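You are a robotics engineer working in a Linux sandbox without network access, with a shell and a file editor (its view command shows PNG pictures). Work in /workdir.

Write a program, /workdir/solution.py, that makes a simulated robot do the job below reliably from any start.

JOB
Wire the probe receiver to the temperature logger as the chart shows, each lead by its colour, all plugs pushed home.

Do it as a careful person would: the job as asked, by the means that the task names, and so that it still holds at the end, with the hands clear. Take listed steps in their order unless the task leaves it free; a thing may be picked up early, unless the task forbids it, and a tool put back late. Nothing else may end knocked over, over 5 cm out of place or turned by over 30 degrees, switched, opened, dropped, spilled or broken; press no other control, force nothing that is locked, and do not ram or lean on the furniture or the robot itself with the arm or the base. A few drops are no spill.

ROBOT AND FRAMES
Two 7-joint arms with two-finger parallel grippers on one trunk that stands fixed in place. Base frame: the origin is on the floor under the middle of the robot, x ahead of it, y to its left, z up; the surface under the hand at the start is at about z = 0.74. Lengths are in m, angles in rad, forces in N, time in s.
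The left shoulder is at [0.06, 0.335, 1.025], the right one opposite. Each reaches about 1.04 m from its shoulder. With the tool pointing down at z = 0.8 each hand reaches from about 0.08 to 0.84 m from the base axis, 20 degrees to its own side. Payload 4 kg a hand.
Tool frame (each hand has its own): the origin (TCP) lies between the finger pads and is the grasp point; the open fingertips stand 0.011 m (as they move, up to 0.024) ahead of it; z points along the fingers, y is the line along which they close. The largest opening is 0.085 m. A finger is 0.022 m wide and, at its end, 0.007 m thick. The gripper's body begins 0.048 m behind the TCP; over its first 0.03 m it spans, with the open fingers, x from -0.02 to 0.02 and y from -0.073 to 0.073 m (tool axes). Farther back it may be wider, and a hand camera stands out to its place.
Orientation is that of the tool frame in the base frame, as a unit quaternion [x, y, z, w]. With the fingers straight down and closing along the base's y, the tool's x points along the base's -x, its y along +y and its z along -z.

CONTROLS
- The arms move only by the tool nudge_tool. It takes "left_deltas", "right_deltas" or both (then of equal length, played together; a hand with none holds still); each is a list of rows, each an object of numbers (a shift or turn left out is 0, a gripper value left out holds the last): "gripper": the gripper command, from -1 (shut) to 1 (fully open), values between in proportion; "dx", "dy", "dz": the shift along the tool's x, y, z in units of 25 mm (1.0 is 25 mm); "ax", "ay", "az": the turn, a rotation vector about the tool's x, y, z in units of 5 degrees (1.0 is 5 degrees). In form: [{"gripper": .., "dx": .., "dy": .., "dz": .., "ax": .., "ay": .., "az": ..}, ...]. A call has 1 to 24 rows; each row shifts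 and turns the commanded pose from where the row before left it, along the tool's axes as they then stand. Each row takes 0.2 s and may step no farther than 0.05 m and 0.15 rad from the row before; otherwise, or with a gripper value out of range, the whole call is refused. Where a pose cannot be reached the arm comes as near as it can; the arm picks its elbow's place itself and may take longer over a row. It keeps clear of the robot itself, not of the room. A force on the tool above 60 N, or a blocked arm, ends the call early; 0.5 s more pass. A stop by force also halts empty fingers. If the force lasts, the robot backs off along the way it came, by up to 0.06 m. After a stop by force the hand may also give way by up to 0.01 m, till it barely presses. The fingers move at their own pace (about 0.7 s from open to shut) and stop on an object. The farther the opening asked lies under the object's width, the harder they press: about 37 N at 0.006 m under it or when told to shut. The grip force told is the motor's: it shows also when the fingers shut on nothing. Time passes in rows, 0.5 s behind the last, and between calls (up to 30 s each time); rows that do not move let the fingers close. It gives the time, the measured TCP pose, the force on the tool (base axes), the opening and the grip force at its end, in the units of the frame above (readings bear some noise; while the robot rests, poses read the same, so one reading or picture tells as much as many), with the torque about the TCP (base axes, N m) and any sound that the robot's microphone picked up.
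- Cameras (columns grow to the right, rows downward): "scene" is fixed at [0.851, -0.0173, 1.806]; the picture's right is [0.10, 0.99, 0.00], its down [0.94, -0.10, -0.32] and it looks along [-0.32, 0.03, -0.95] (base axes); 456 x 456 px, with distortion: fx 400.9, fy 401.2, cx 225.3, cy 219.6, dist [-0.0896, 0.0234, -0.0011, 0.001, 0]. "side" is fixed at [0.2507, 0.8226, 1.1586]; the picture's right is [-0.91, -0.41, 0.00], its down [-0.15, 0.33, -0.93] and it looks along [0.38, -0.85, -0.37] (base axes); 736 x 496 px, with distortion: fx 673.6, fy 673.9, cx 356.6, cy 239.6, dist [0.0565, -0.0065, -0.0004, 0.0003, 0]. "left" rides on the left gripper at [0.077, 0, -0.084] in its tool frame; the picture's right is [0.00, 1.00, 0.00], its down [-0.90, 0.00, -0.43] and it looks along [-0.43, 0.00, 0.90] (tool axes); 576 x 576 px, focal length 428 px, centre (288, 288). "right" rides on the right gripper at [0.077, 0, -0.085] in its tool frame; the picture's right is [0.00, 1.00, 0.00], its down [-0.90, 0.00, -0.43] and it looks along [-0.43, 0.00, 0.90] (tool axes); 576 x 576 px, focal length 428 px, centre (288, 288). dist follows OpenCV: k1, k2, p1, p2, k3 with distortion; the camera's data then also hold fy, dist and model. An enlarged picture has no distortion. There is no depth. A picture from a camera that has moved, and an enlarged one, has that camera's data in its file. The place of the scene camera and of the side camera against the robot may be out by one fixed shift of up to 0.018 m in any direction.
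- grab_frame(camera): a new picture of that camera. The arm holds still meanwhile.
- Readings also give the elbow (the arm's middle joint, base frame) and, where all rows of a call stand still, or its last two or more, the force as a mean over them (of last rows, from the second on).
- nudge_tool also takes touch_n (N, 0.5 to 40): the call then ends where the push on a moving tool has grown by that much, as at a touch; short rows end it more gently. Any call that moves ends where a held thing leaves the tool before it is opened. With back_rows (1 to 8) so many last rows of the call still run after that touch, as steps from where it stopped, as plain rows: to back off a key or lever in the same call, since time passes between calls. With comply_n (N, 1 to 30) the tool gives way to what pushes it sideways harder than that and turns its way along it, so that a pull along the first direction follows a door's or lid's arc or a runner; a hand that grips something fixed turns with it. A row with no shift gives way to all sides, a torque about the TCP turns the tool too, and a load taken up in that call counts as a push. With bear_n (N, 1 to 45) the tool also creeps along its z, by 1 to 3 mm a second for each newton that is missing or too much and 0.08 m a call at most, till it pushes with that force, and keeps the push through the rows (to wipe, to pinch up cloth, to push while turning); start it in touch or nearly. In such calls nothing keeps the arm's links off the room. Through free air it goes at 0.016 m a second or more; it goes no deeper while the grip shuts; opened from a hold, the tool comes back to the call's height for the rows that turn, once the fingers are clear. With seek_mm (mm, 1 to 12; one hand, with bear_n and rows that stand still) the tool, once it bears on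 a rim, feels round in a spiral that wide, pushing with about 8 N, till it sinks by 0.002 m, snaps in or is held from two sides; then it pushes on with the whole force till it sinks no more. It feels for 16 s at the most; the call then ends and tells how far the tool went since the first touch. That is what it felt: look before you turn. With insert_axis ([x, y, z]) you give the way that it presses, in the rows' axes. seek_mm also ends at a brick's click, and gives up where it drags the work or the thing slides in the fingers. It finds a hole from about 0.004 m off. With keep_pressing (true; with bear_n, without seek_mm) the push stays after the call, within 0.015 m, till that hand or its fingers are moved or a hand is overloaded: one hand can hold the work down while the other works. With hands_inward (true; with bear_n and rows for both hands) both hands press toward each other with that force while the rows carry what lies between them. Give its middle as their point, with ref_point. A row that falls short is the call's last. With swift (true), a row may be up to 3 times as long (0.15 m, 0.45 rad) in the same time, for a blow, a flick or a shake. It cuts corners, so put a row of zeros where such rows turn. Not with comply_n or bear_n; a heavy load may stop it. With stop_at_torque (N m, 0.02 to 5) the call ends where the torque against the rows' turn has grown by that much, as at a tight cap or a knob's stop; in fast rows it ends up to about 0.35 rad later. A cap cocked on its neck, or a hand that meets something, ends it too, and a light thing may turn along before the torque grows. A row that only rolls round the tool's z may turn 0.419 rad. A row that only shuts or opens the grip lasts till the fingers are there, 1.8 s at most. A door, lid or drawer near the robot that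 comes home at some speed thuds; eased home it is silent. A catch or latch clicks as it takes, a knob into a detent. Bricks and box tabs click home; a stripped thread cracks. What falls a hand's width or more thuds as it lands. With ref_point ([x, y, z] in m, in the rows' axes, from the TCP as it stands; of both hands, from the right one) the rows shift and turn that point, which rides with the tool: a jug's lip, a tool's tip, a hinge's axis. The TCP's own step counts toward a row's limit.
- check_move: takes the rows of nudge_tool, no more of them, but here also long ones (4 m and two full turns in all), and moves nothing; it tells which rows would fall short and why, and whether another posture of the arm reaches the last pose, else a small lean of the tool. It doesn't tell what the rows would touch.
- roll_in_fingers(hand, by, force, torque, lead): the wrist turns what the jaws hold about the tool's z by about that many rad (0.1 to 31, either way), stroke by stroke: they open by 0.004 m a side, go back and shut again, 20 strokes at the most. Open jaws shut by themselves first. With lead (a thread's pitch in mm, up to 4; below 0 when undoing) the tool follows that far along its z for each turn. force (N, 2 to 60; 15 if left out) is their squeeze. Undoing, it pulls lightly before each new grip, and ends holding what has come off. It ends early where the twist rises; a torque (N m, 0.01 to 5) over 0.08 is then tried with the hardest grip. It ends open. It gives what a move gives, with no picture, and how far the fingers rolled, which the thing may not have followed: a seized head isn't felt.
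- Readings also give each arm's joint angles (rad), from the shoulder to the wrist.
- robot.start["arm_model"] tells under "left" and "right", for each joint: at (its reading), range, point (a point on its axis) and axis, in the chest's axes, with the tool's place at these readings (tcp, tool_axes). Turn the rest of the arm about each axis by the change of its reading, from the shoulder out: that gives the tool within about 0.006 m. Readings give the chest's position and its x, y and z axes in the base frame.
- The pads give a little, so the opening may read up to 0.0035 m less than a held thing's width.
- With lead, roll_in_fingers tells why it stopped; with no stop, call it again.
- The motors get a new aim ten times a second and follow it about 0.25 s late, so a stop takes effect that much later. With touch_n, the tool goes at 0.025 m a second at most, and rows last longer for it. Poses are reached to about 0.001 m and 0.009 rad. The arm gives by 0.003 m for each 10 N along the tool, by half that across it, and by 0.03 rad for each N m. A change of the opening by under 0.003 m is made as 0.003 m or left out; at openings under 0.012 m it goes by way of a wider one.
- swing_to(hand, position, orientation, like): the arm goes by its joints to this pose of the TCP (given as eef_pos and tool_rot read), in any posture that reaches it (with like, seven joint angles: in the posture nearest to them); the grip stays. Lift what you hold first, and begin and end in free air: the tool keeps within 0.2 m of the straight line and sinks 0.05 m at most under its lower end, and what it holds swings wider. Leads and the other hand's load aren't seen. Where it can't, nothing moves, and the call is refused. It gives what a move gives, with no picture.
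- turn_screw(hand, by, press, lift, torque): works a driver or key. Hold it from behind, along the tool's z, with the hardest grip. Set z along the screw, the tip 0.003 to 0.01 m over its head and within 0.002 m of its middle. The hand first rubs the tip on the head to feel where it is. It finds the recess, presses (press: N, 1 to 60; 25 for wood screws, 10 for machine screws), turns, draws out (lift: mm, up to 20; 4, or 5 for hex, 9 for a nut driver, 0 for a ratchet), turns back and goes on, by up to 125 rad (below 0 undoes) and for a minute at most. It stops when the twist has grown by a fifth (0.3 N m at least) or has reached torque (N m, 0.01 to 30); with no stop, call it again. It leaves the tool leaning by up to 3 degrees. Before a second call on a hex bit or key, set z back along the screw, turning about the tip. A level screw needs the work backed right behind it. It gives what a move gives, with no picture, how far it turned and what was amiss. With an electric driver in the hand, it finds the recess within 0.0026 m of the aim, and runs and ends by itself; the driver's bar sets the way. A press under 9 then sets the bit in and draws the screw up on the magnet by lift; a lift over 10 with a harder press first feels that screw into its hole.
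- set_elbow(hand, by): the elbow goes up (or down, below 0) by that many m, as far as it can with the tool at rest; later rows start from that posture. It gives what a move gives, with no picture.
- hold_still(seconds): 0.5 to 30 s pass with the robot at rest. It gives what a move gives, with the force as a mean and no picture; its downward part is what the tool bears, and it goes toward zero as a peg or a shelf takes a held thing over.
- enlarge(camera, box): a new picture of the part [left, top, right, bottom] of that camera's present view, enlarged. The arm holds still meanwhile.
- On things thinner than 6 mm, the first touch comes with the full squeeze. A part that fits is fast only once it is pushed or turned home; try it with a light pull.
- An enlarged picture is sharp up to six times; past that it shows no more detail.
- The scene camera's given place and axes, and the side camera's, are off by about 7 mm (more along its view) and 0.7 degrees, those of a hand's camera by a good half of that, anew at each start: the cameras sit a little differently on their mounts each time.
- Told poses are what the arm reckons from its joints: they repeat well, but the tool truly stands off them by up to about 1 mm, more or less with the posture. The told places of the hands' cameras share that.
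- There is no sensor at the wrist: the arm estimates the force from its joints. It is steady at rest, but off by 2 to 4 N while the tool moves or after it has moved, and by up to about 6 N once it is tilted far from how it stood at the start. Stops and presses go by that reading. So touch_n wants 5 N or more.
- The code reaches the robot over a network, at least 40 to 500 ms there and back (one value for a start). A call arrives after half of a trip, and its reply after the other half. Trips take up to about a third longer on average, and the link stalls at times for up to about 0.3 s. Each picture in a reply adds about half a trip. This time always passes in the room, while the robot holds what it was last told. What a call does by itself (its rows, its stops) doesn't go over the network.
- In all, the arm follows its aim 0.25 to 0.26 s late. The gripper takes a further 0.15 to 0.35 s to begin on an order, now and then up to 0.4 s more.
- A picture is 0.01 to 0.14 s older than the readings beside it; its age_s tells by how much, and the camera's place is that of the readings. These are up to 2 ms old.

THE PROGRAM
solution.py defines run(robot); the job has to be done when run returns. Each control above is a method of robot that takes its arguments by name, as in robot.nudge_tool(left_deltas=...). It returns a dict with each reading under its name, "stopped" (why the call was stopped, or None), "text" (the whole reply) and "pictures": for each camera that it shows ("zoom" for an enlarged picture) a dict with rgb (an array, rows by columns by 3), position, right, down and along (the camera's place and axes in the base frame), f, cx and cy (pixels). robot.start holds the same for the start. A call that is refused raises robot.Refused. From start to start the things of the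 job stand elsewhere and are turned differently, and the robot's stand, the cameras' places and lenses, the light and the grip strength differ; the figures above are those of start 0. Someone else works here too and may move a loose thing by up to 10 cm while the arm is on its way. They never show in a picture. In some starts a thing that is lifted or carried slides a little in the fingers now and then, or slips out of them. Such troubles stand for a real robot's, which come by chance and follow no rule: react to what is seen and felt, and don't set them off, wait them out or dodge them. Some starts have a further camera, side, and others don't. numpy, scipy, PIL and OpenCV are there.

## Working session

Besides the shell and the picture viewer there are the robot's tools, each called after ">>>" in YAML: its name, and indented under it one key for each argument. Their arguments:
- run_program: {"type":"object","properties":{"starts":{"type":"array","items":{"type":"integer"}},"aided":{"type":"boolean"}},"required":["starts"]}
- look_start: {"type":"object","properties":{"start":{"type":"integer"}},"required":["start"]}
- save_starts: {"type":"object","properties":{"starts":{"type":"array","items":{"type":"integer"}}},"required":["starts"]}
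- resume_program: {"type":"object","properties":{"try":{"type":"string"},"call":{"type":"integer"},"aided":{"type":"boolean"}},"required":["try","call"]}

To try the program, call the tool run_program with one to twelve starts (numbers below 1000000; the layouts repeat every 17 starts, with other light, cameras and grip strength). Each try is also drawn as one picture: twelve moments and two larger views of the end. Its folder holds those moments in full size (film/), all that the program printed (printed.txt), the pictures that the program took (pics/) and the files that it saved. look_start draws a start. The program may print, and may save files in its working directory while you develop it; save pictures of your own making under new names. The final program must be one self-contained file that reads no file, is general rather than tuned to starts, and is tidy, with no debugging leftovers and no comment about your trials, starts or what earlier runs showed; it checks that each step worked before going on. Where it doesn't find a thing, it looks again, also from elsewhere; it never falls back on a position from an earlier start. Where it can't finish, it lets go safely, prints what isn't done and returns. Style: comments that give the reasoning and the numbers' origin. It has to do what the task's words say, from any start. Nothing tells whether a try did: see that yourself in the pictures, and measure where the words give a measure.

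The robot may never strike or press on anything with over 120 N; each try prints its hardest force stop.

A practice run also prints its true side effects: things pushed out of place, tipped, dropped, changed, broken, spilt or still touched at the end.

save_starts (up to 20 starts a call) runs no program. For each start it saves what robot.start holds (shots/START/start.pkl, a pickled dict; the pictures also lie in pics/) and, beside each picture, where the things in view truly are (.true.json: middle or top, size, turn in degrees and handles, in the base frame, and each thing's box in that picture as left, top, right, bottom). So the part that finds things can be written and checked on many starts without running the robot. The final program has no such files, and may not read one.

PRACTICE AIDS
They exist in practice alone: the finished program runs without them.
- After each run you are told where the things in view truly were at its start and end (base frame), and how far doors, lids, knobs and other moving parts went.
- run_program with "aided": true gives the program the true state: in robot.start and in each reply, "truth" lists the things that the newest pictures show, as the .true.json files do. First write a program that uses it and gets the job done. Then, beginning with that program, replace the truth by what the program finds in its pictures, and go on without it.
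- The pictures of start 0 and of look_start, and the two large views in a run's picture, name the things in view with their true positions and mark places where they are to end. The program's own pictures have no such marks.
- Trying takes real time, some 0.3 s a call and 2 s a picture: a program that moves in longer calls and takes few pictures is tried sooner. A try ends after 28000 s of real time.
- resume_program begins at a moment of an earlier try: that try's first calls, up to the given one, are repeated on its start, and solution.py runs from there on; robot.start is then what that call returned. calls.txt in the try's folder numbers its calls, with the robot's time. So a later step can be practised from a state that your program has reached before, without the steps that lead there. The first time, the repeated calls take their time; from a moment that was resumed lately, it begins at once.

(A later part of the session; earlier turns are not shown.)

```bash
cd /workdir && wc -l src/*.py && cat src/a_base.py && cat src/l_holds.py src/l_k_bench.py
```

```text
  166 src/a_base.py
  153 src/b_sockets.py
  287 src/d_plugs.py
   84 src/e_chart.py
   81 src/l_holds.py
   69 src/l_k_bench.py
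  143 src/m_arm.py
  698 src/n_job.py
 1681 total
from collections import namedtuple

import cv2
import numpy as np
from scipy.linalg import block_diag
from scipy.optimize import least_squares, linear_sum_assignment
from scipy.spatial.transform import Rotation

UP = np.array([0.0, 0.0, 1.0])
HANDS = ("left", "right")
OTHER = {"left": "right", "right": "left"}
SIDE = {"left": 1.0, "right": -1.0}

TABLE_Z = 0.74
BOX_HEIGHT = 0.041
SOCKETS = 7
PITCH = 0.038
RING_RADIUS = 0.009
CAMERA_AT = np.array([0.077, 0.0, -0.084])
CAMERA_AXES = np.array([[0, 1, 0], [-0.903, 0, -0.43], [-0.43, 0, 0.903]]).T
FOCAL = 428
WIDE_OPEN = 0.085
FAULTS = ["lift", "lane1 left", "moved", "front right", "station", "lane2 right", "rows", "holder", "lane2 left", "lane1 right", "front left", "lane0 right"]  # DEV
np.set_printoptions(precision=4, suppress=True, linewidth=220)  # DEV


def log(*a):  # DEV
    print(*a, file=open("trace.txt", "a"))  # DEV


def unit(v):
    v = np.asarray(v, float)
    return v / np.linalg.norm(v)


def heading(degrees):
    a = np.radians(degrees)
    return np.array([np.cos(a), np.sin(a), 0.0])


def azimuth(v):
    return float(np.degrees(np.arctan2(v[1], v[0])))


def wrap(degrees, about=0.0):
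    return (degrees - about + 180.0) % 360.0 - 180.0 + about


def turn(rotvec):
    return Rotation.from_rotvec(rotvec).as_matrix()


def rotvec(matrix):
    return Rotation.from_matrix(matrix).as_rotvec()


def tool_axes(yaw, lean=0.0):
    """Fingers down with the camera toward `yaw`; `lean` lays the wrist over to that side."""
    side, a = heading(yaw), np.radians(lean)
    z = -UP * np.cos(a) - side * np.sin(a)
    x = side * np.cos(a) - UP * np.sin(a)
    return np.column_stack([x, np.cross(z, x), z])


class Camera:
    """What is learnt about a hand's camera: its colour gain and its mounting error (shift, then turn)."""

    def __init__(self, picture):
        # The upper half of a hand's first picture is mostly grey table, which is scaled to 110.
        self.gain = 110 / np.maximum(np.median(picture["rgb"][:300].reshape(-1, 3), 0), 1)
        self.mount = np.zeros(6)


class View:
    """A picture, freed of its camera's colour cast, with the pinhole model that goes with it."""

    def __init__(self, picture, camera):
        self.camera = camera
        self.rgb = (picture["rgb"] * camera.gain).astype(np.float32)
        self.size = np.array(self.rgb.shape[1::-1])
        # The told centre counts from the picture's corner, OpenCV from the first pixel's middle.
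        self.K = np.array([[picture["f"], 0, picture["cx"] - 0.5], [0, picture["f"], picture["cy"] - 0.5], [0, 0, 1]])
        u, _, vt = np.linalg.svd(np.column_stack([picture[k] for k in ("right", "down", "along")]))
        self.told = np.asarray(picture["position"], float), u @ vt
        self.blurred = {}
        self.correct()

    def correct(self):
        position, axes = self.told
        self.position = position + axes @ self.camera.mount[:3]
        self.axes = axes @ turn(self.camera.mount[3:])

    def smoothed(self, step):
        """The picture smoothed for sampling every `step` pixels, and the step in colour that its grain still makes."""
        level = max(0, int(round(2 * np.log2(2 * step))))
        if level not in self.blurred:
            image = cv2.GaussianBlur(self.rgb, (0, 0), 0.5 * 2 ** (level / 2))
            coarse = image[::2 + level, ::2 + level]
            # Second differences leave smooth shading out; they are root three times as noisy as first ones.
            rough = np.linalg.norm(np.diff(coarse, 2, axis=1), axis=-1)
            self.blurred[level] = image, np.percentile(rough, 30) / 0.77 / np.sqrt(3)
        return self.blurred[level]

    def project(self, points):
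        c = (np.asarray(points) - self.position) @ self.axes @ self.K.T
        return c[..., :2] / np.maximum(c[..., 2:], 1e-3)

    def ray(self, pixels):
        pixels = np.asarray(pixels, float)
        d = np.concatenate([pixels, np.ones(pixels.shape[:-1] + (1,))], -1)
        d = d @ np.linalg.inv(self.K).T @ self.axes.T
        return d / np.linalg.norm(d, axis=-1, keepdims=True)

    def at_height(self, pixels, z):
        d = self.ray(pixels)
        return self.position + d * (z - self.position[2]) / d[..., 2:]

    def flatten(self, origin, across, down, size, image=None):
        """Resamples the plane whose pixel (column, row) lies at origin + column*across + row*down."""
        H = self.K @ self.axes.T @ np.column_stack([across, down, origin - self.position])
        flags = cv2.INTER_LINEAR | cv2.WARP_INVERSE_MAP
        flat = cv2.warpPerspective(self.rgb if image is None else image, H, size, flags=flags)
        seen = cv2.warpPerspective(np.full(self.rgb.shape[:2], 255, np.uint8), H, size, flags=flags) == 255
        columns, rows = np.arange(size[0]), np.arange(size[1])[:, None]
        return flat, seen & (H[2, 0] * columns + H[2, 1] * rows + H[2, 2] > 0)


class Plan:
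    """A level rectangle seen from above, upright for the robot: x runs up, y to the left."""

    def __init__(self, low, high, z, step):
        self.origin = np.array([high[0], high[1], z])
        self.across, self.down = np.array([0, -step, 0.0]), np.array([-step, 0, 0.0])
        self.size = int((high[1] - low[1]) / step) + 1, int((high[0] - low[0]) / step) + 1
        self.step = step

    def draw(self, view, image=None):
        return view.flatten(self.origin, self.across, self.down, self.size, image)

    def place(self, pixels):
        pixels = np.asarray(pixels, float)
        return self.origin + pixels[..., :1] * self.across + pixels[..., 1:] * self.down

    def pixel(self, points):
        d = self.origin - np.asarray(points, float)
        return np.stack([d[..., 1], d[..., 0]], -1) / self.step


def sample(image, pixels):
    """Bilinear samples of an image at an array of (column, row)."""
    flat = np.asarray(pixels, np.float32).reshape(-1, 2)
    count = len(flat)
    flat = np.concatenate([flat, np.zeros((-count % 1024, 2), np.float32)]).reshape(-1, 1024, 2)
    got = cv2.remap(image, flat, None, cv2.INTER_LINEAR, borderMode=cv2.BORDER_REPLICATE)
    return got.reshape((-1,) + image.shape[2:])[:count].reshape(np.shape(pixels)[:-1] + image.shape[2:])


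def grey(rgb):
    return rgb.astype(np.float32).mean(-1)


def peaks(score, least, spacing):
    """(column, row) of the local maxima of a score map, the best first."""
    top = cv2.dilate(score, np.ones((spacing, spacing), np.uint8))
    rows, columns = np.nonzero((score >= top) & (score > least))
    return np.column_stack([columns, rows])[np.argsort(-score[rows, columns])]


# ---------------------------------------------------------------- holds

# The cord leaves a plug along its axis, so the hand has to lean out of its way. At 41 degrees the cord clears
# the gripper's body, and the camera, which is then underneath, still clears the boxes.
LEAN = 41
FINGER_CORNERS = np.array([[-0.011, 0, 0.024], [0.011, 0, 0.024]])
WRIST = 0.31  # from the TCP back to the wrist's bending joint, by the arm model
SHOULDER = np.array([0.06, 0.335, 1.025])
# Points on the hand's hull with the fingers a third open: tips, links, knuckles, body and camera.
HULL = np.array([(x, side * y, z) for side in (-1, 1) for x, y, z in (
    (-0.011, 0.021, 0.024), (0.011, 0.021, 0.024), (-0.013, 0.035, -0.02), (0.013, 0.035, -0.02),
    (-0.02, 0.062, -0.07), (0.02, 0.062, -0.07), (-0.04, 0.04, -0.14), (0.04, 0.04, -0.14), (0.1, 0.03, -0.08))])


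def eye_pose(target, yaw, lean, distance):
    """The tool's pose that puts the target in the middle of its camera's picture."""
    axes = tool_axes(yaw, lean)
    return target - axes @ (CAMERA_AT + distance * CAMERA_AXES[:, 2]), axes


def hold_pose(plug, side, lean=LEAN):
    """The tool on a plug, leaning from its axis toward `side`, with the fingers 5 mm short of its front face."""
    a = plug.axis
    side = unit(side - a * (a @ side))
    c, s = np.cos(np.radians(lean)), np.sin(np.radians(lean))
    x, z = c * side + s * a, c * a - s * side
    back = FINGER_CORNERS[1] @ [s, 0, c] - BODY[2] + 0.005
    # 9 mm off the axis the pads still cover the plug's whole width.
    return plug.centre - back * a + 0.009 * side, np.column_stack([x, np.cross(z, x), z])


def over_table(pose, gap):
    """The pose, raised or lowered until the fingers stand that far above the table."""
    return shifted(pose, (TABLE_Z + gap - (pose[0] + FINGER_CORNERS @ pose[1].T)[:, 2].min()) * UP)


def pick_pose(plug, crosswise):
    """The tool on a lying plug: from behind, as it is held for a socket, or else from straight above."""
    if crosswise:
        return over_table((plug.centre, tool_axes(wrap(2 * azimuth(plug.axis)) / 2)), 0.005)
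    pose = hold_pose(Plug.along(plug.centre, plug.axis, UP), UP)
    return max(pose, over_table(pose, 0.0025), key=lambda pose: pose[0][2])


def reach(hand, pose):
    """From a shoulder to its wrist; the arm spans 0.27 to 0.73 m of this."""
    return pose[0] - WRIST * pose[1][:, 2] - SHOULDER * [1, SIDE[hand], 1]


def within_reach(hand, pose):
    """The pose, drawn toward the shoulder if the arm would be nearly straight in it."""
    arm = reach(hand, pose)
    return shifted(pose, -unit(arm) * max(np.linalg.norm(arm) - 0.7, 0))


def lean_of(held):
    """The angle from the fingers to the pin of a held plug."""
    return float(np.degrees(np.arctan2(held.axis[0], held.axis[2])))


def fit_for_socket(held):
    """Whether the plug can go home in this hold: the fingers clear the box, and the pads reach past its axis."""
    corners = (FINGER_CORNERS - held.centre) @ np.column_stack([held.axis, np.cross([0, 1, 0], held.axis)])
    return held.score > 0.4 and abs(lean_of(held) - LEAN) < 13 and 0.002 < corners[1, 0] < 0.0135 and corners[0, 1] < 0


def hanging_pose(held, axes, place):
    """The holder's pose in which the lead's other pin just touches the table at that place."""
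    plug = held.out_of((np.zeros(3), axes))
    # Hanging straight, the far pin ends 0.327 m from this boot; bending down uses up to 0.045 m and sets it 0.04 m aside.
    bend = np.arccos(np.clip(plug.axis[2], -1, 1)) / 2
    out = unit(-plug.axis * [1, 1, 0] + 1e-3 * axes[:, 2] * [1, 1, 0])
    boot = plug.centre + BOOT[1, 0] * plug.axis
    return place - boot - 0.04 * np.sin(bend) * out + (0.327 - 0.045 * (1 - np.cos(bend))) * UP, axes


def laying_axes(held, yaw):
    """The tool's axes that make a held plug level, with its pin toward `yaw`."""
    return tool_axes(yaw + 180 * (lean_of(held) < 0), abs(lean_of(held)) - 90)


# ---------------------------------------------------------------- the bench

class Bench:
    """The rows of sockets, the print on the boxes, what the chart asks for, and the leads wired so far."""

    def __init__(self, rows, prints, wiring):
        self.rows, self.prints, self.wiring = rows, prints, wiring
        self.wired = []

    @property
    def middle(self):
        return sum(row.centre for row in self.rows.values()) / 2

    def socket(self, colour, box):
        return self.rows[box].sockets[self.wiring[colour][box]]

    def clearance(self, place):
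        return min(row.clearance(place, box) for box, row in self.rows.items())

    def locate(self, views, box):
        """(row, match, moved); up to 5 mm of difference is the error of this search, not a move."""
        row, match = track_box(views, self.rows[box], box, self.prints[box])
        log("TRACK", box, "match %.2f moved %.1f" % (match, 1000 * np.linalg.norm(row.sockets - self.rows[box].sockets, axis=1).max()))  # DEV
        return row, match, np.linalg.norm(row.sockets - self.rows[box].sockets, axis=1).max() > 0.005

    def unmoved(self, views):
        """Even a faint match tells that much, for a chance one would not fall on the very place."""
        return not any(self.locate(views, box)[2] for box in self.rows)

    def follow(self, view):
        """Takes over the boxes' new places from a view from above; a chance match stays near 0.2."""
        for box in self.rows:
            row, match, moved = self.locate([view], box)
            if moved and match > 0.33:
                self.rows[box] = row

    def free_station(self):
        """Table before the boxes where a lead may hang: near the robot's middle, so that both arms reach it."""
        def cramped(place):
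            # A hand beside the hanging plug needs 0.05 m, and the lead swings by a further 0.04 m.
            room = self.clearance(place)
            return 20 * max(0.05 - room, 0) + 1.5 * max(0.09 - room, 0) + abs(place[1] - 0.02) - 0.1 * place[0]

        # Nearer than 0.41 m, the wrist of a leaning hand meets the robot's trunk.
        places = [np.array([x, y, TABLE_Z]) for x in np.arange(0.41, 0.5, 0.01) for y in np.arange(-0.26, 0.31, 0.02)]
        return min(places, key=cramped)

    def room(self, pose):
        """The least gap between the hand and the boxes, the plugs that may stand in them, and the chart."""
        gaps = []
        for point in pose[0] + HULL @ pose[1].T:
            height = point[2] - TABLE_Z
            for box, row in self.rows.items():
                gaps.append(max(row.clearance(point, box), height - BOX_HEIGHT))
                gaps.append(max(row.nearest(point)[1] - 0.012, height - BOX_HEIGHT - 0.044))
            # The chart is 0.42 m wide, stands 0.125 m behind the receiver's sockets and leans back by 30 degrees.
            x, y, _ = point - self.rows["receiver"].centre
            gaps.append(max(abs(y) - 0.22, 0.87 * (0.125 - x) + 0.5 * height))
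        return min(gaps)

    def berth(self, pose):
        """The level shift, never toward the chart, that takes a pose clear of the wired leads' loops."""
        sockets = [self.socket(colour, box) for colour in self.wired for box in self.rows]
        gaps = [(point - socket) * [1, 1, 0] for point in pose[0] + HULL @ pose[1].T for socket in sockets]
        x, y, _ = gap = min(gaps, key=np.linalg.norm, default=np.ones(3))
        # A cord of 0.26 m between sockets 0.095 m apart can flop 0.11 m aside.
        return unit([min(x, 0), y, 0]) * np.clip(0.11 - np.linalg.norm(gap), 0, 0.08)
```

```bash
cd /workdir && cat src/m_arm.py
```

```text
# ---------------------------------------------------------------- moving

def yaw_of(axes):
    """The tool's heading, counted so that a turn never crosses the stop of the wrist's last joint."""
    return wrap(azimuth(axes[:, 1]) + 90, 60)


def shifted(pose, by):
    return pose[0] + by, pose[1]


def backed(pose, by):
    return shifted(pose, -by * pose[1][:, 2])


def split_turn(a, b):
    """The turn from one pose to another, as a turn about the vertical and a rest about the tool's axes."""
    swivel = np.radians(yaw_of(b[1]) - yaw_of(a[1])) * UP
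    return swivel, rotvec(a[1].T @ turn(-swivel) @ b[1])


def row_between(a, b):
    shift = a[1].T @ (b[0] - a[0]) / 0.025
    spin = np.degrees(rotvec(a[1].T @ b[1])) / 5
    return dict(zip(("dx", "dy", "dz", "ax", "ay", "az"), map(float, np.r_[shift, spin])))


def grip_command(opening):
    return float(np.clip(2 * opening / WIDE_OPEN - 1, -1, 1))


class Arms:
    """The two arms: turns lists of poses into rows, and keeps the latest readings."""

    def __init__(self, robot):
        self.robot = robot
        self.reading = robot.start
        self.cameras = {hand: Camera(robot.start["pictures"][hand]) for hand in HANDS}

    def pose(self, hand):
        return (np.array(self.reading[hand + "_eef_pos"], float),
                Rotation.from_quat(self.reading[hand + "_tool_rot"]).as_matrix())

    def width(self, hand):
        return self.reading[hand + "_grip_width"]

    def force(self, hand):
        return np.array(self.reading[hand + "_wrist_force"], float)

    def look(self, hand, at=None, radius=0.04):
        """A picture from a hand's camera; with `at`, an enlarged one of a ball round that place."""
        if at is None:
            reply = self.robot.grab_frame(camera=hand)
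            self.truth(reply)  # DEV
            return View(reply["pictures"][hand], self.cameras[hand])
        position, axes = self.pose(hand)
        x, y, z = CAMERA_AXES.T @ (axes.T @ (at - position) - CAMERA_AT)
        half = int(np.clip(FOCAL * radius / z, 48, 288))
        middle = np.clip(288 + FOCAL * np.array([x, y]) / z, half, 576 - half).astype(int)
        reply = self.robot.enlarge(camera=hand, box=[*map(int, middle - half), *map(int, middle + half)])
        self.truth(reply)  # DEV
        return View(reply["pictures"]["zoom"], self.cameras[hand])

    def truth(self, reply):  # DEV
        self.last_truth = reply.get("truth")  # DEV
        self.count = getattr(self, "count", 0) + 1  # DEV
        log("   pic", self.count)  # DEV

    def swing(self, hand, pose, like):
        """Goes to a pose by the joints, ending in the posture nearest to `like`; if that is refused, by rows."""
        position, quaternion = pose[0].tolist(), Rotation.from_matrix(pose[1]).as_quat().tolist()
        try:
            self.reading = self.robot.swing_to(hand=hand, position=position, orientation=quaternion, like=like)
        except self.robot.Refused:
            self.move({hand: [pose]})
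        self.trace([hand])  # DEV

    def nudge(self, rows, **options):
        self.reading = self.robot.nudge_tool(**{hand + "_deltas": some for hand, some in rows.items()}, **options)

    def miss(self, hand, goal):
        """How far a hand is from a pose; a turn counts as it moves a point 0.1 m away."""
        position, axes = self.pose(hand)
        return np.linalg.norm(position - goal[0]) + 0.1 * np.linalg.norm(rotvec(axes.T @ goal[1]))

    def tracks(self, paths, step):
        """Divides {hand: [pose, ...]} into rows, leg by leg; `step` is a row's length, or one for each leg."""
        tracks = {hand: [self.pose(hand)] for hand in paths}
        poses = list(zip(*paths.values()))
        for ends, length in zip(poses, np.broadcast_to(step, len(poses))):
            legs = [(track, track[-1], end, *split_turn(track[-1], end)) for track, end in zip(tracks.values(), ends)]
            # A row may turn 0.15 rad.
            count = max(max(np.linalg.norm(b[0] - a[0]) / length, np.linalg.norm(a[1].T @ swivel + rest) / 0.12)
                        for _, a, b, swivel, rest in legs)
            for share in np.linspace(0, 1, max(1, int(np.ceil(count))) + 1)[1:]:
                for track, a, b, swivel, rest in legs:
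                    track.append((a[0] + share * (b[0] - a[0]), turn(share * swivel) @ a[1] @ turn(share * rest)))
        return {hand: track[1:] for hand, track in tracks.items()}

    def rows(self, tracks):
        """The rows of one call: from where the hands are, along the first 24 poses of their tracks."""
        return {hand + "_deltas": [row_between(a, b) for a, b in zip([self.pose(hand)] + track, track[:24])]
                for hand, track in tracks.items()}

    def can_move(self, paths):
        reply = self.robot.check_move(**self.rows(self.tracks(paths, 0.04)))
        log("   CHECK", reply["text"][:300])  # DEV
        return "short by" not in reply["text"]

    def move(self, paths, step=0.04, opening=None, **options):
        """Plays the hands' paths together; tells whether they got to the end."""
        tracks = self.tracks(paths, step)
        while all(tracks.values()):
            rows = self.rows(tracks)
            if opening is not None:
                for some in rows.values():
                    some[0]["gripper"] = grip_command(opening)
            self.reading = self.robot.nudge_tool(**rows, **options)
            self.trace(paths, tracks, 23)  # DEV
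            short = "out of reach" in self.reading["text"]
            if self.reading["stopped"] or (short and any(self.miss(hand, track[:24][-1]) > 0.05 for hand, track in tracks.items())):
                return False
            tracks = {hand: track[24:] for hand, track in tracks.items()}
            if short and all(tracks.values()):
                way_back = self.tracks({hand: track[:1] for hand, track in tracks.items()}, 0.02)
                tracks = {hand: way_back[hand] + track[1:] for hand, track in tracks.items()}
        return not short

    def grip(self, hands, opening):
        self.nudge({hand: [{"gripper": grip_command(opening)}] for hand in hands})
        self.trace(hands)  # DEV

    def trace(self, hands, tracks=None, last=None):  # DEV
        r = self.reading  # DEV
        extra = [l for l in r["text"].split("\n") if not l.startswith(("stops so far", "clock", "left_", "right_", "chest", "left joints", "right joints"))]  # DEV
        for h in hands:  # DEV
            p = self.pose(h)[0]  # DEV
            e = "" if tracks is None else ((p - tracks[h][min(last, len(tracks[h]) - 1)][0]) * 1000).round(1)  # DEV
            log("   t", r["clock"], h, p, e, "F", r[h + "_wrist_force"], "w", r[h + "_grip_width"], "q", np.round(r[h + "_joint angles"], 2))  # DEV
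        if extra:  # DEV
            log("   NOTE", r["clock"], extra)  # DEV
```

```bash
cd /workdir && sed -n 1,420p src/n_job.py
```

```text
# ---------------------------------------------------------------- the job

# The left hand serves the receiver from its left end, as the chart stands behind it, and the right hand the logger
# from the front. Headings are in degrees: at the sockets from the box's own, at the station from the robot's.
BOX = {"left": "receiver", "right": "logger"}
SOCKET_HEADING = {"left": 90, "right": 180}
STATION_HEADING = {"left": 78, "right": 184}
# The headings between which a hand can hold a hanging lead without meeting the other arm, and its lean there.
HOLDING = {"left": (-100, 10, -10), "right": (110, 210, 0)}
# With its rolling joints at zero an arm can turn the hand equally far either way.
POSTURE = [0, 0.44, 0, 1.24, 0, 1.07, 0]
EMPTY = 0.009  # fingers closer than this hold no plug, which is 0.014 m wide
LOOPS_Z = TABLE_Z + 0.2  # the wired leads arch up to about 0.18 m over the table
Grasp = namedtuple("Grasp", "doubt hand plug crosswise")


class Trouble(Exception):
    """A step did not work out."""


def rest_pose(hand):
    """Clear of everything, with the camera on the hand's own half of the table."""
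    return eye_pose(np.array([0.68, 0.31 * SIDE[hand], TABLE_Z]), 0, -22, 0.45)


class Job:
    def __init__(self, robot):
        self.robot, self.arms = robot, Arms(robot)
        self.bench = None
        self.station = None  # the place on the table over which leads are handed over
        self.colour = None  # of the lead in hand
        self.tried = []  # where picks of this lead began
        self.held = {}  # {hand: its plug, in the tool's frame}
        self.snapped = set()  # the hands whose plugs were heard to snap in
        self.offsets = {hand: [np.zeros(3)] for hand in HANDS}  # where pins went in, from where the sockets were seen
        self.done = []  # DEV

    def go(self, paths, slack=0.002, **options):
        """Moves, and raises Trouble unless the hands end within `slack` of their goals with their plugs."""
        arrived = self.arms.move(paths, **options)
        if any(self.arms.width(hand) < EMPTY for hand in self.held):
            raise Trouble("a plug left the fingers")
        if self.arms.reading["stopped"]:
            raise Trouble("a move was stopped")
        if not arrived and any(self.arms.miss(hand, path[-1]) > slack for hand, path in paths.items()):
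            raise Trouble("a pose is out of reach")

    def park(self, hands):
        self.go({hand: [rest_pose(hand)] for hand in hands}, slack=np.inf, opening=WIDE_OPEN)
        # Rows let the elbow drift, which would in the end run a joint into its stop.
        for hand in hands:
            if abs(np.subtract(self.arms.reading[hand + "_joint angles"], POSTURE)).max() > 0.3:
                self.arms.swing(hand, rest_pose(hand), POSTURE)

    # ---- looking over the bench

    def survey(self, shift):
        """Measures both rows of sockets and the cameras' mounts, and reads the chart; `shift` varies the views."""
        arms, z, rings = self.arms, TABLE_Z + BOX_HEIGHT, []

        def sight(hand, pose):
            self.go({hand: [within_reach(hand, pose)]}, slack=0.1)
            view = arms.look(hand)
            rings.extend(find_rings(view, middle[:2] - (0.18, 0.3), middle[:2] + (0.18, 0.3), z))
            return view

        # The first pictures say roughly where to look; failing that, it is the middle of the arms' reach.
        first = [View(self.robot.start["pictures"][hand], arms.cameras[hand]) for hand in HANDS]
        seen = [ring for view in first for ring in find_rings(view, (0.4, -0.35), (0.85, 0.35), z)]
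        places = [ring.place for ring in seen if ring.box == "logger"]
        middle = (np.median(places, 0) + [0.02, 0, 0] if len(places) > 3 else np.array([0.6, 0, z])) + shift
        for hand in HANDS:
            arms.swing(hand, rest_pose(hand), POSTURE)
        tops = [sight("left", eye_pose(middle, 0, -10, 0.33 + np.linalg.norm(shift)))]
        rows = {box: whole_row([ring for ring in rings if ring.box == box]) for box in BOX.values()}
        if None in rows.values():
            raise Trouble("a row of sockets is not wholly in view")
        # Views at different headings and leans tell a mounting error from the boxes' place.
        middle = (rows["logger"].centre + rows["receiver"].centre) / 2
        tops.append(sight("left", eye_pose(middle, 90, 0, 0.30)))
        sight("left", eye_pose(middle, 90, LEAN, 0.24))
        self.park(["left"])
        tops.append(sight("right", eye_pose(middle, 20, -20, 0.32)))
        tops.append(sight("right", eye_pose(middle, 100, -8, 0.30)))
        sight("right", eye_pose(middle, 180, 0, 0.30))
        # Two views of the chart, so that the fingers hide no line in both.
        charts = [sight("right", (middle + [-0.09, y, 0.18] + shift / 2, tool_axes(180, LEAN + 3))) for y in (0, -0.07)]
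        sight("right", eye_pose(middle, 180, LEAN, 0.24))
        self.turn_back(middle)
        rows = adjust(rings, rows, list(arms.cameras.values()))
        log("ROWS", [(r.centre.tolist(), float(r.yaw)) for r in rows.values()], "MOUNT", [c.mount.tolist() for c in arms.cameras.values()])  # DEV
        if not sightings_agree(rings, rows):
            raise Trouble("a box was moved between the views")
        for view in tops + charts:
            view.correct()
        lines = [line for view in charts for line in chart_lines(view, rows["receiver"])]
        wiring = read_chart(lines, {box: [socket_labels(view, rows[box], box) for view in tops] for box in rows})
        log(wiring)  # DEV
        if wiring is None:
            raise Trouble("the chart cannot be read")
        prints = {box: np.median([top_print(view, rows[box], box) for view in tops], 0) for box in rows}
        self.bench = Bench(rows, prints, wiring)

    def turn_back(self, middle):
        """Takes the right hand halfway between its rest and its views from the front, where it has room to turn."""
        self.go({"right": [within_reach("right", eye_pose(middle - [0.05, 0.15, 0], 100, 0, 0.36))]}, slack=0.1)

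    def look_at_boxes(self):
        """Finds the boxes anew with the left hand's camera; with a lead in the hands, the right one keeps near."""
        look = within_reach("left", eye_pose(self.bench.middle, 90, 5, 0.4))
        paths = {"left": [look]}
        if self.held:
            paths["right"] = [(look[0] + [-0.17, -0.12, -0.02], tool_axes(175, LEAN))]
        self.go(paths, slack=0.05, step=0.025)
        self.bench.follow(self.arms.look("left"))

    def overview(self):
        """Parks the hands and gives their pictures, after making sure where the boxes stand."""
        self.park(HANDS)
        views = [self.arms.look(hand) for hand in HANDS]
        if not self.bench.unmoved(views):
            self.look_at_boxes()
            self.park(["left"])
        return views

    def show(self, what, plug):  # DEV
        t = [x for x in self.arms.last_truth or [] if x["name"] == self.colour + " plug"]  # DEV
        t = min(t, key=lambda x: np.linalg.norm(x["centre"] - plug.centre), default=None)  # DEV
        mid = plug.centre + 0.003 * plug.axis  # DEV
        log(what, self.colour, plug.centre, plug.axis, "tilt %.1f roll %.0f score %.2f" % (np.degrees(np.arccos(-plug.axis[2])), azimuth(plug.axes[:, 0]) % 90, plug.score), t and ("TRUE", ((mid - t["centre"]) * 1000).round(1), t["yaw"], t.get("tilt")))  # DEV

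    def fault(self, name, hand=None):  # DEV
        if not FAULTS or (self.colour, "once") in self.__dict__.setdefault("faulted", []):  # DEV
            return False  # DEV
        seed = int(self.robot.start["left_eef_pos"][0] * 1e4)  # DEV
        what = FAULTS[(seed + len(self.done)) % len(FAULTS)].split()  # DEV
        if what[0] != name:  # DEV
            return False  # DEV
        self.faulted.append((self.colour, "once"))  # DEV
        hand = what[1] if what[1:] else hand  # DEV
        log("FAULT", self.arms.reading["clock"], what, hand)  # DEV
        if hand:  # DEV
            self.arms.grip([hand], 0.03)  # DEV
            self.robot.hold_still(seconds=0.5)  # DEV
            self.arms.grip([hand], 0)  # DEV
            raise Trouble("injected slip")  # DEV
        return True  # DEV

    # ---- picking a lead up

    def grasps(self, plug):
        """The possible ways to pick a plug up, each with a measure of what speaks against it."""
        if self.bench.clearance(plug.centre) < 0.005:
            return
        failures = sum(np.linalg.norm(plug.centre - place) < 0.015 for place in self.tried)
        for crosswise in (False, True):
            pose = pick_pose(plug, crosswise)
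            hand = min(HANDS, key=lambda hand: np.linalg.norm(reach(hand, pose)))
            arm, room = reach(hand, pose), self.bench.room(pose)
            # The wrist cannot bend far enough to come from behind a plug that points at its shoulder.
            if room > 0 and 0.3 < np.linalg.norm(arm) < 0.72 and (crosswise or unit(arm) @ plug.axis > -0.2):
                # A crosswise hold costs a second hand-over; 0.01 m of room or a score of 0.75 counts as much.
                doubt = 0.3 * crosswise + 30 * max(0.02 - room, 0) + 2 * max(0.9 - plug.score, 0)
                doubt += 0.25 * failures + 2.5 * np.linalg.norm(self.bench.berth(pose))
                yield Grasp(doubt, hand, plug, crosswise)

    def find(self):
        """The best grasp on the lead; while there is only a doubtful one, the table's edges are searched too."""
        left, right = self.overview()
        self.station = self.bench.free_station()
        plugs = lying_plugs(left, self.colour, (0.3, 0), (1.05, 0.65))
        plugs += lying_plugs(right, self.colour, (0.3, -0.65), (1.05, 0))
        further = [(0.42, 0.1), (0.42, -0.1), (0.85, 0.4), (0.85, -0.4), (0.45, 0.5), (0.45, -0.5)]
        while True:
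            grasps = sorted((grasp for plug in plugs for grasp in self.grasps(plug)), key=lambda grasp: grasp.doubt)
            for g in grasps[:4]:  # DEV
                if g.plug.score > 0.5: self.show("LYING %.2f %s %s room %.3f" % (g.doubt, g.hand, "cross" if g.crosswise else "along", self.bench.room(pick_pose(g.plug, g.crosswise))), g.plug)  # DEV
            if grasps and grasps[0].doubt < (0.7 if further else 1.7):
                return grasps[0]
            if not further:
                raise Trouble("no plug of the lead is to be seen")
            x, y = further.pop(0)
            hand = "left" if y > 0 else "right"
            self.go({hand: [eye_pose(np.array([x, y, TABLE_Z]), 0, -25 if x > 0.6 else -10, 0.4)]}, slack=0.1)
            plugs += lying_plugs(self.arms.look(hand), self.colour, (x - 0.25, y - 0.27), (x + 0.25, y + 0.27))
            self.park([hand])

    def pick(self):
        arms = self.arms
        _, hand, plug, crosswise = self.find()
        self.tried.append(plug.centre)
        if self.fault("moved"):  # DEV
            plug = Plug(plug.centre + [-0.03, 0.05 * SIDE[hand], 0], plug.axes)  # DEV
        # Near wired leads the hand comes down wide of them and slides in low, so that no finger enters a loop.
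        wide = self.bench.berth(pick_pose(plug, crosswise))
        log("   berth", wide)  # DEV
        above = shifted(backed(pick_pose(plug, crosswise), 0.05), 0.04 * UP + wide)
        self.go({hand: [shifted(above, 0.12 * UP), above]}, slack=0.02, opening=0.04)
        plug = fit_lying(arms.look(hand, plug.centre), plug, self.colour)
        self.show("CLOSE", plug)  # DEV
        if plug.score < SEEN:
            raise Trouble("the plug is no longer there")
        pose = pick_pose(plug, crosswise)
        # 5 mm of play a side covers the plug's place and still keeps neighbouring cords out of the jaws.
        self.go({hand: [shifted(pose, 0.025 * UP + wide), shifted(pose, 0.02 * UP)]}, step=0.015, opening=0.024)
        self.go({hand: [pose]}, step=0.004, touch_n=10)
        arms.grip([hand], 0)
        if abs(arms.width(hand) - 2 * BODY[0]) > 0.0015:
            raise Trouble("the fingers missed the plug")
        self.held[hand] = plug.into(arms.pose(hand))
        self.go({hand: [shifted(pose, 0.03 * UP), shifted(pose, 0.05 * UP + wide)]}, step=0.012)
        if not crosswise:
            self.measure_held(hand)

    def measure_held(self, hand):
        pose = self.arms.pose(hand)
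        view = self.arms.look(hand, self.held[hand].out_of(pose).centre, 0.036)
        self.held[hand] = fit_held(view, pose, self.held[hand], self.colour)
        held = self.held[hand]  # DEV
        log("HELD", hand, "in tool", (held.centre * 1000).round(1), "tip", (held.tip * 1000).round(1), "angle %.1f" % lean_of(held), "clear %.1f" % (1000 * (BODY[2] - (FINGER_CORNERS[1] - held.centre) @ held.axis)), "score %.2f" % held.score, "width", self.arms.width(hand), fit_for_socket(held))  # DEV

    # ---- handing the other plug over

    def hang_over(self, hand, place, axes):
        """Hangs the lead with its free pin 0.03 m over that place; gives the pose in which the pin would touch."""
        held, (position, now) = self.held[hand], self.arms.pose(hand)
        touching = hanging_pose(held, axes, place)
        high = touching[0][2] + 0.09  # the free pin then clears the plugs that stand in the boxes
        if position[2] > LOOPS_Z:
            over = shifted(touching, max(position[2] - touching[0][2], 0.03) * UP)
            self.go({hand: [within_reach(hand, over)]}, slack=0.05, step=0.02)
        elif np.linalg.norm((position - place)[:2]) < 0.12:
            self.go({hand: [(touching[0] - 0.06 * UP, tool_axes(yaw_of(now)))]}, slack=0.02, step=0.02)
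        else:
            # It is lifted over its own middle, so that it drags nothing along, and carried round the boxes.
            # Far out, the hand has to tilt for the arm to reach that height.
            x, y, _ = position - 0.17 * held.out_of((position, now)).axis
            x, y = np.clip(x, 0.52, 0.8), SIDE[hand] * max(SIDE[hand] * y, 0.2)
            tilt = turn([0, -2.7 * max(x - 0.58, 0), 0])
            top = within_reach(hand, (np.array([x, y, high]), tilt @ tool_axes(yaw_of(now))))
            self.go({hand: [shifted(top, -0.15 * UP), top]}, slack=0.02, step=0.025)
            self.robot.grab_frame(camera="scene")  # DEV
            self.fault("lift", hand)  # DEV
            corner = np.array([place[0] + 0.04, SIDE[hand] * max(0.22, SIDE[hand] * place[1]), high])
            self.go({hand: [(corner, axes), shifted(touching, 0.09 * UP)]}, slack=0.02, step=0.02)
        self.go({hand: [shifted(touching, 0.03 * UP)]}, slack=0.01, step=0.02)
        self.fault("station", hand)  # DEV
        return touching

    def holding_axes(self, hand):
        """The holder's axes at a hand-over. A twisted cord curls round the fingers once it is plugged in."""
        if abs(lean_of(self.held[hand])) > 70:
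            # A crosswise hold is given up before that, so only room for the other hand counts.
            return tool_axes(40 * SIDE[hand] * np.sign(self.held[hand].axis[0]))
        # Bending a straight cord into an arch mirrors the heading of its one end in the arch's plane.
        plane = azimuth(self.socket("left") - self.socket("right"))
        yaw = STATION_HEADING[OTHER[hand]] + 2 * plane - sum(self.socket_heading(each) for each in HANDS)
        low, high, lean = HOLDING[hand]
        return tool_axes(np.clip(wrap(yaw - 10, (low + high) / 2), low, high), lean)

    def way_in(self, hand):
        """From a hand's own side to the station, passing wide of a lead that hangs there."""
        gate = self.station + 0.16 * heading(90 if hand == "left" else 228) + 0.16 * UP
        return [(self.station + [0.03, 0.22 * SIDE[hand], 0.2], tool_axes(STATION_HEADING[hand] - 30, 10)),
                (gate, tool_axes(STATION_HEADING[hand], 15))]

    def sight_hanging(self, hand, touching):
        """Stills the lead that the other hand holds, and measures its free plug from two sides."""
        arms, expected = self.arms, self.station + 0.055 * UP
        look = eye_pose(expected, STATION_HEADING[hand] + 17, 30, 0.24)
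        self.go({hand: self.way_in(hand) + [look]}, slack=0.05, opening=WIDE_OPEN)
        # The table stops the swinging, and a lift of under 0.01 m a second does not set it off again.
        lift = [shifted(touching, rise * UP) for rise in (-0.03, -0.02, 0.01, 0.028)]
        self.go({OTHER[hand]: lift}, step=(0.02, 0.005, 0.0015, 0.003))
        guess = find_hanging(arms.look(hand, expected, 0.085), self.colour, expected)
        if guess is None or guess.score < SEEN:
            raise Trouble("the hanging plug is not to be seen")
        self.show("GUESS", guess)  # DEV
        first = arms.look(hand, guess.centre)
        self.go({hand: [eye_pose(guess.centre, STATION_HEADING[hand] - 17, 32, 0.23)]}, slack=0.05)
        plug = fit_hanging([first, arms.look(hand, guess.centre)], guess, self.colour)
        self.show("HANG", plug)  # DEV
        if plug.score < SEEN or plug.axis[2] > -0.8:
            raise Trouble("the plug does not hang free")
        return plug

    def take_hanging(self, hand):
        """Takes the free plug in the hold that it needs for a socket."""
        arms, holder = self.arms, OTHER[hand]
        plug = self.sight_hanging(hand, self.hang_over(holder, self.station, self.holding_axes(holder)))

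        def askew(yaw):
            # The pads turn the square plug flat, which twists the cord, and so does a change of heading.
            return abs(wrap(4 * (azimuth(plug.axes[:, 0]) - yaw))) / 4 + 0.4 * abs(yaw - STATION_HEADING[hand])

        for yaw in sorted(STATION_HEADING[hand] + np.arange(-24, 25, 6), key=askew):
            # The hand leans further from a pin that points at it, or it would stand upright beside the cord.
            toward = np.degrees(np.arcsin(plug.axis @ heading(yaw)))
            pose = hold_pose(plug, heading(yaw), LEAN + np.clip(toward - 8, 0, 10))
            path = [shifted(pose, 0.05 * heading(yaw) + 0.02 * UP), shifted(pose, 0.03 * heading(yaw)), pose]
            if arms.can_move({hand: path}):
                break
        log("   yaw", yaw, "askew", askew(yaw), "toward", toward)  # DEV
        self.go({hand: path[:2]}, opening=0.04)
        self.go({hand: [pose]}, step=0.01)
        arms.grip([hand], 0)
        # Caught by its corners the plug reads up to 0.02 m, until it turns flat.
        if not 0.011 < arms.width(hand) < 0.02:
            raise Trouble("the fingers missed the plug")
        held = plug.into(arms.pose(hand))
        self.held[hand] = Plug.along(held.centre * [1, 0, 1], held.axis * [1, 0, 1], np.array([0, 1.0, 0]))
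        self.measure_held(hand)
        self.fault("holder", holder)  # DEV

    def put_down(self, hand):
        """Lets go of one plug just above the table, while the other hand keeps its end with little slack."""
        arms, keeper = self.arms, OTHER[hand]
        pose, out = arms.pose(hand), np.array([0, SIDE[hand], 0])
        # A plug that hangs at the cord's full length is low already.
        if pose[0][2] > arms.pose(keeper)[0][2] - 0.15:
            low = over_table((self.station + 0.13 * out, pose[1]), 0.02)
            above = np.r_[low[0][:2], min(pose[0][2], low[0][2] + 0.19)], low[1]
            aside = self.station - 0.06 * out + 0.1 * UP, tool_axes(STATION_HEADING[keeper], LEAN)
            first = arms.pose(keeper)[0] + 0.025 * UP, aside[1]
            paths = {hand: [shifted(pose, 0.03 * out), above, low], keeper: [first, aside, aside]}
            self.go(paths, slack=0.02, step=0.025)
        del self.held[hand]
        self.withdraw(hand)

    def lay_down(self, hand):
        """Lays the lead out across the station, the free plug first, and lets go of it."""
        out = np.array([0, SIDE[hand], 0])
        axes = laying_axes(self.held[hand], azimuth(-out))
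        self.hang_over(hand, self.station + 0.2 * out, axes)
        end = over_table((self.station - 0.1 * out, axes), 0.005)
        path = [shifted(end, 0.14 * out + 0.2 * UP), shifted(end, 0.04 * out + 0.04 * UP), end]
        self.go({hand: path}, step=(0.02, 0.02, 0.01))
        del self.held[hand]
        self.arms.grip([hand], 0.03)
        self.go({hand: [shifted(end, 0.05 * UP), shifted(end, 0.22 * UP + 0.15 * out)]}, slack=0.05, step=0.025)
        self.robot.grab_frame(camera="scene")  # DEV

    # ---- plugging in

    def socket(self, hand):
        return self.bench.socket(self.colour, BOX[hand])

    def socket_heading(self, hand):
        """Square to the box, or turned toward the shoulder if the arm is too short to hover 0.185 m over it so."""
        for yaw in self.bench.rows[BOX[hand]].yaw + SOCKET_HEADING[hand] + np.arange(0, 36, 5):
            hovering = self.socket(hand) + 0.185 * UP + 0.012 * heading(yaw), tool_axes(yaw, LEAN)
            if np.linalg.norm(reach(hand, hovering)) < 0.72:
                break
        return yaw

    def socket_pose(self, hand, height):
        """The pin upright, that high over its socket. Earlier pins tell by how much this hand's aim is off."""
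        axes = tool_axes(self.socket_heading(hand), lean_of(self.held[hand]))
        return self.socket(hand) + np.median(self.offsets[hand], 0) + height * UP - axes @ self.held[hand].tip, axes

    def pin(self, hand):
        """Where the pin's tip is, from the middle of its socket."""
        return self.held[hand].out_of(self.arms.pose(hand)).tip - self.socket(hand)

    def carry_to_front(self):
        """Both plugs side by side over the station, above the height of the loops."""
        self.go({"right": [(self.station + [0.01, -0.05, 0.215], tool_axes(175, LEAN))],
                 "left": [(self.station + [0.085, 0.09, 0.215], tool_axes(STATION_HEADING["left"], LEAN))]},
                slack=0.02, step=0.02)

    def lanes(self):
        """The way to the sockets in three stages: before the logger, at its socket, and at both sockets."""
        logger = self.bench.rows["logger"]
        # At 0.03 m the pins clear the bodies of other plugs, and the fingers pass under the loops.
        ends = {hand: self.socket_pose(hand, 0.03) for hand in HANDS}
        front = 0.1 * heading(self.socket_heading("right"))
        gate = shifted(ends["right"], front)
        # The left plug keeps above the loops and within 0.2 m of the right one, which leaves the cord its bends.
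        span, over = self.socket("left") - self.socket("right"), 0.11 * UP
        escort = shifted(ends["left"], front - span + 0.11 * logger.ahead + 0.06 * logger.left + over)
        sides = [length * heading(self.socket_heading("left")) for length in np.linspace(0.07, 0, 8)]
        side = next((side for side in sides if np.linalg.norm(span + side + over) < 0.2), sides[-1])
        return ({"left": [escort], "right": [shifted(gate, 0.1 * UP)]},
                {"left": [escort, shifted(ends["left"], side + over)], "right": [gate, ends["right"]]},
                {"left": [shifted(ends["left"], side), ends["left"]], "right": [ends["right"]] * 2})

    def sight_socket(self, hand):
        """Corrects a row by the ring that the hand is bound for; tells whether the ring is there."""
        rows, box, socket = self.bench.rows, BOX[hand], self.socket(hand)
        rings = find_rings(self.arms.look(hand, socket, 0.05), socket[:2] - 0.03, socket[:2] + 0.03, socket[2])
        log("RING", hand, [(r.box, ((r.place - socket) * 1000).round(1)) for r in rings])  # DEV
        for ring in rings:
            if ring.box == box and np.linalg.norm(ring.place - socket) < 0.007:
                rows[box] = Row(*rows[box].centre + ring.place - socket, rows[box].yaw)
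                return True
        return False

    def skim_in(self, wary):
        """Brings the plugs over their sockets; if `wary`, it gives up where a socket is not seen in its place.

        They come in low and level and push loops aside: fingers that come from above get inside a loop, and
        drag the box along as they leave.
        """
        for stage, hand in enumerate(("right", "left")):
            self.go(self.lanes()[stage], slack=0.004, step=0.018)
            self.fault("lane%d" % stage)  # DEV
            if not self.sight_socket(hand) and wary:
                return False
        self.go(self.lanes()[2], step=0.018)
        self.robot.grab_frame(camera="scene")  # DEV
        self.fault("lane2")  # DEV
        for hand in HANDS:
            self.sight_socket(hand)
        return True

    def rise(self):
        """Takes both pins straight up to 0.14 m over the boxes, slowly at first as they may be in their holes."""
        paths = {hand: [shifted(self.arms.pose(hand), up * UP) for up in (0.02, 0.14 - self.pin(hand)[2])]
```

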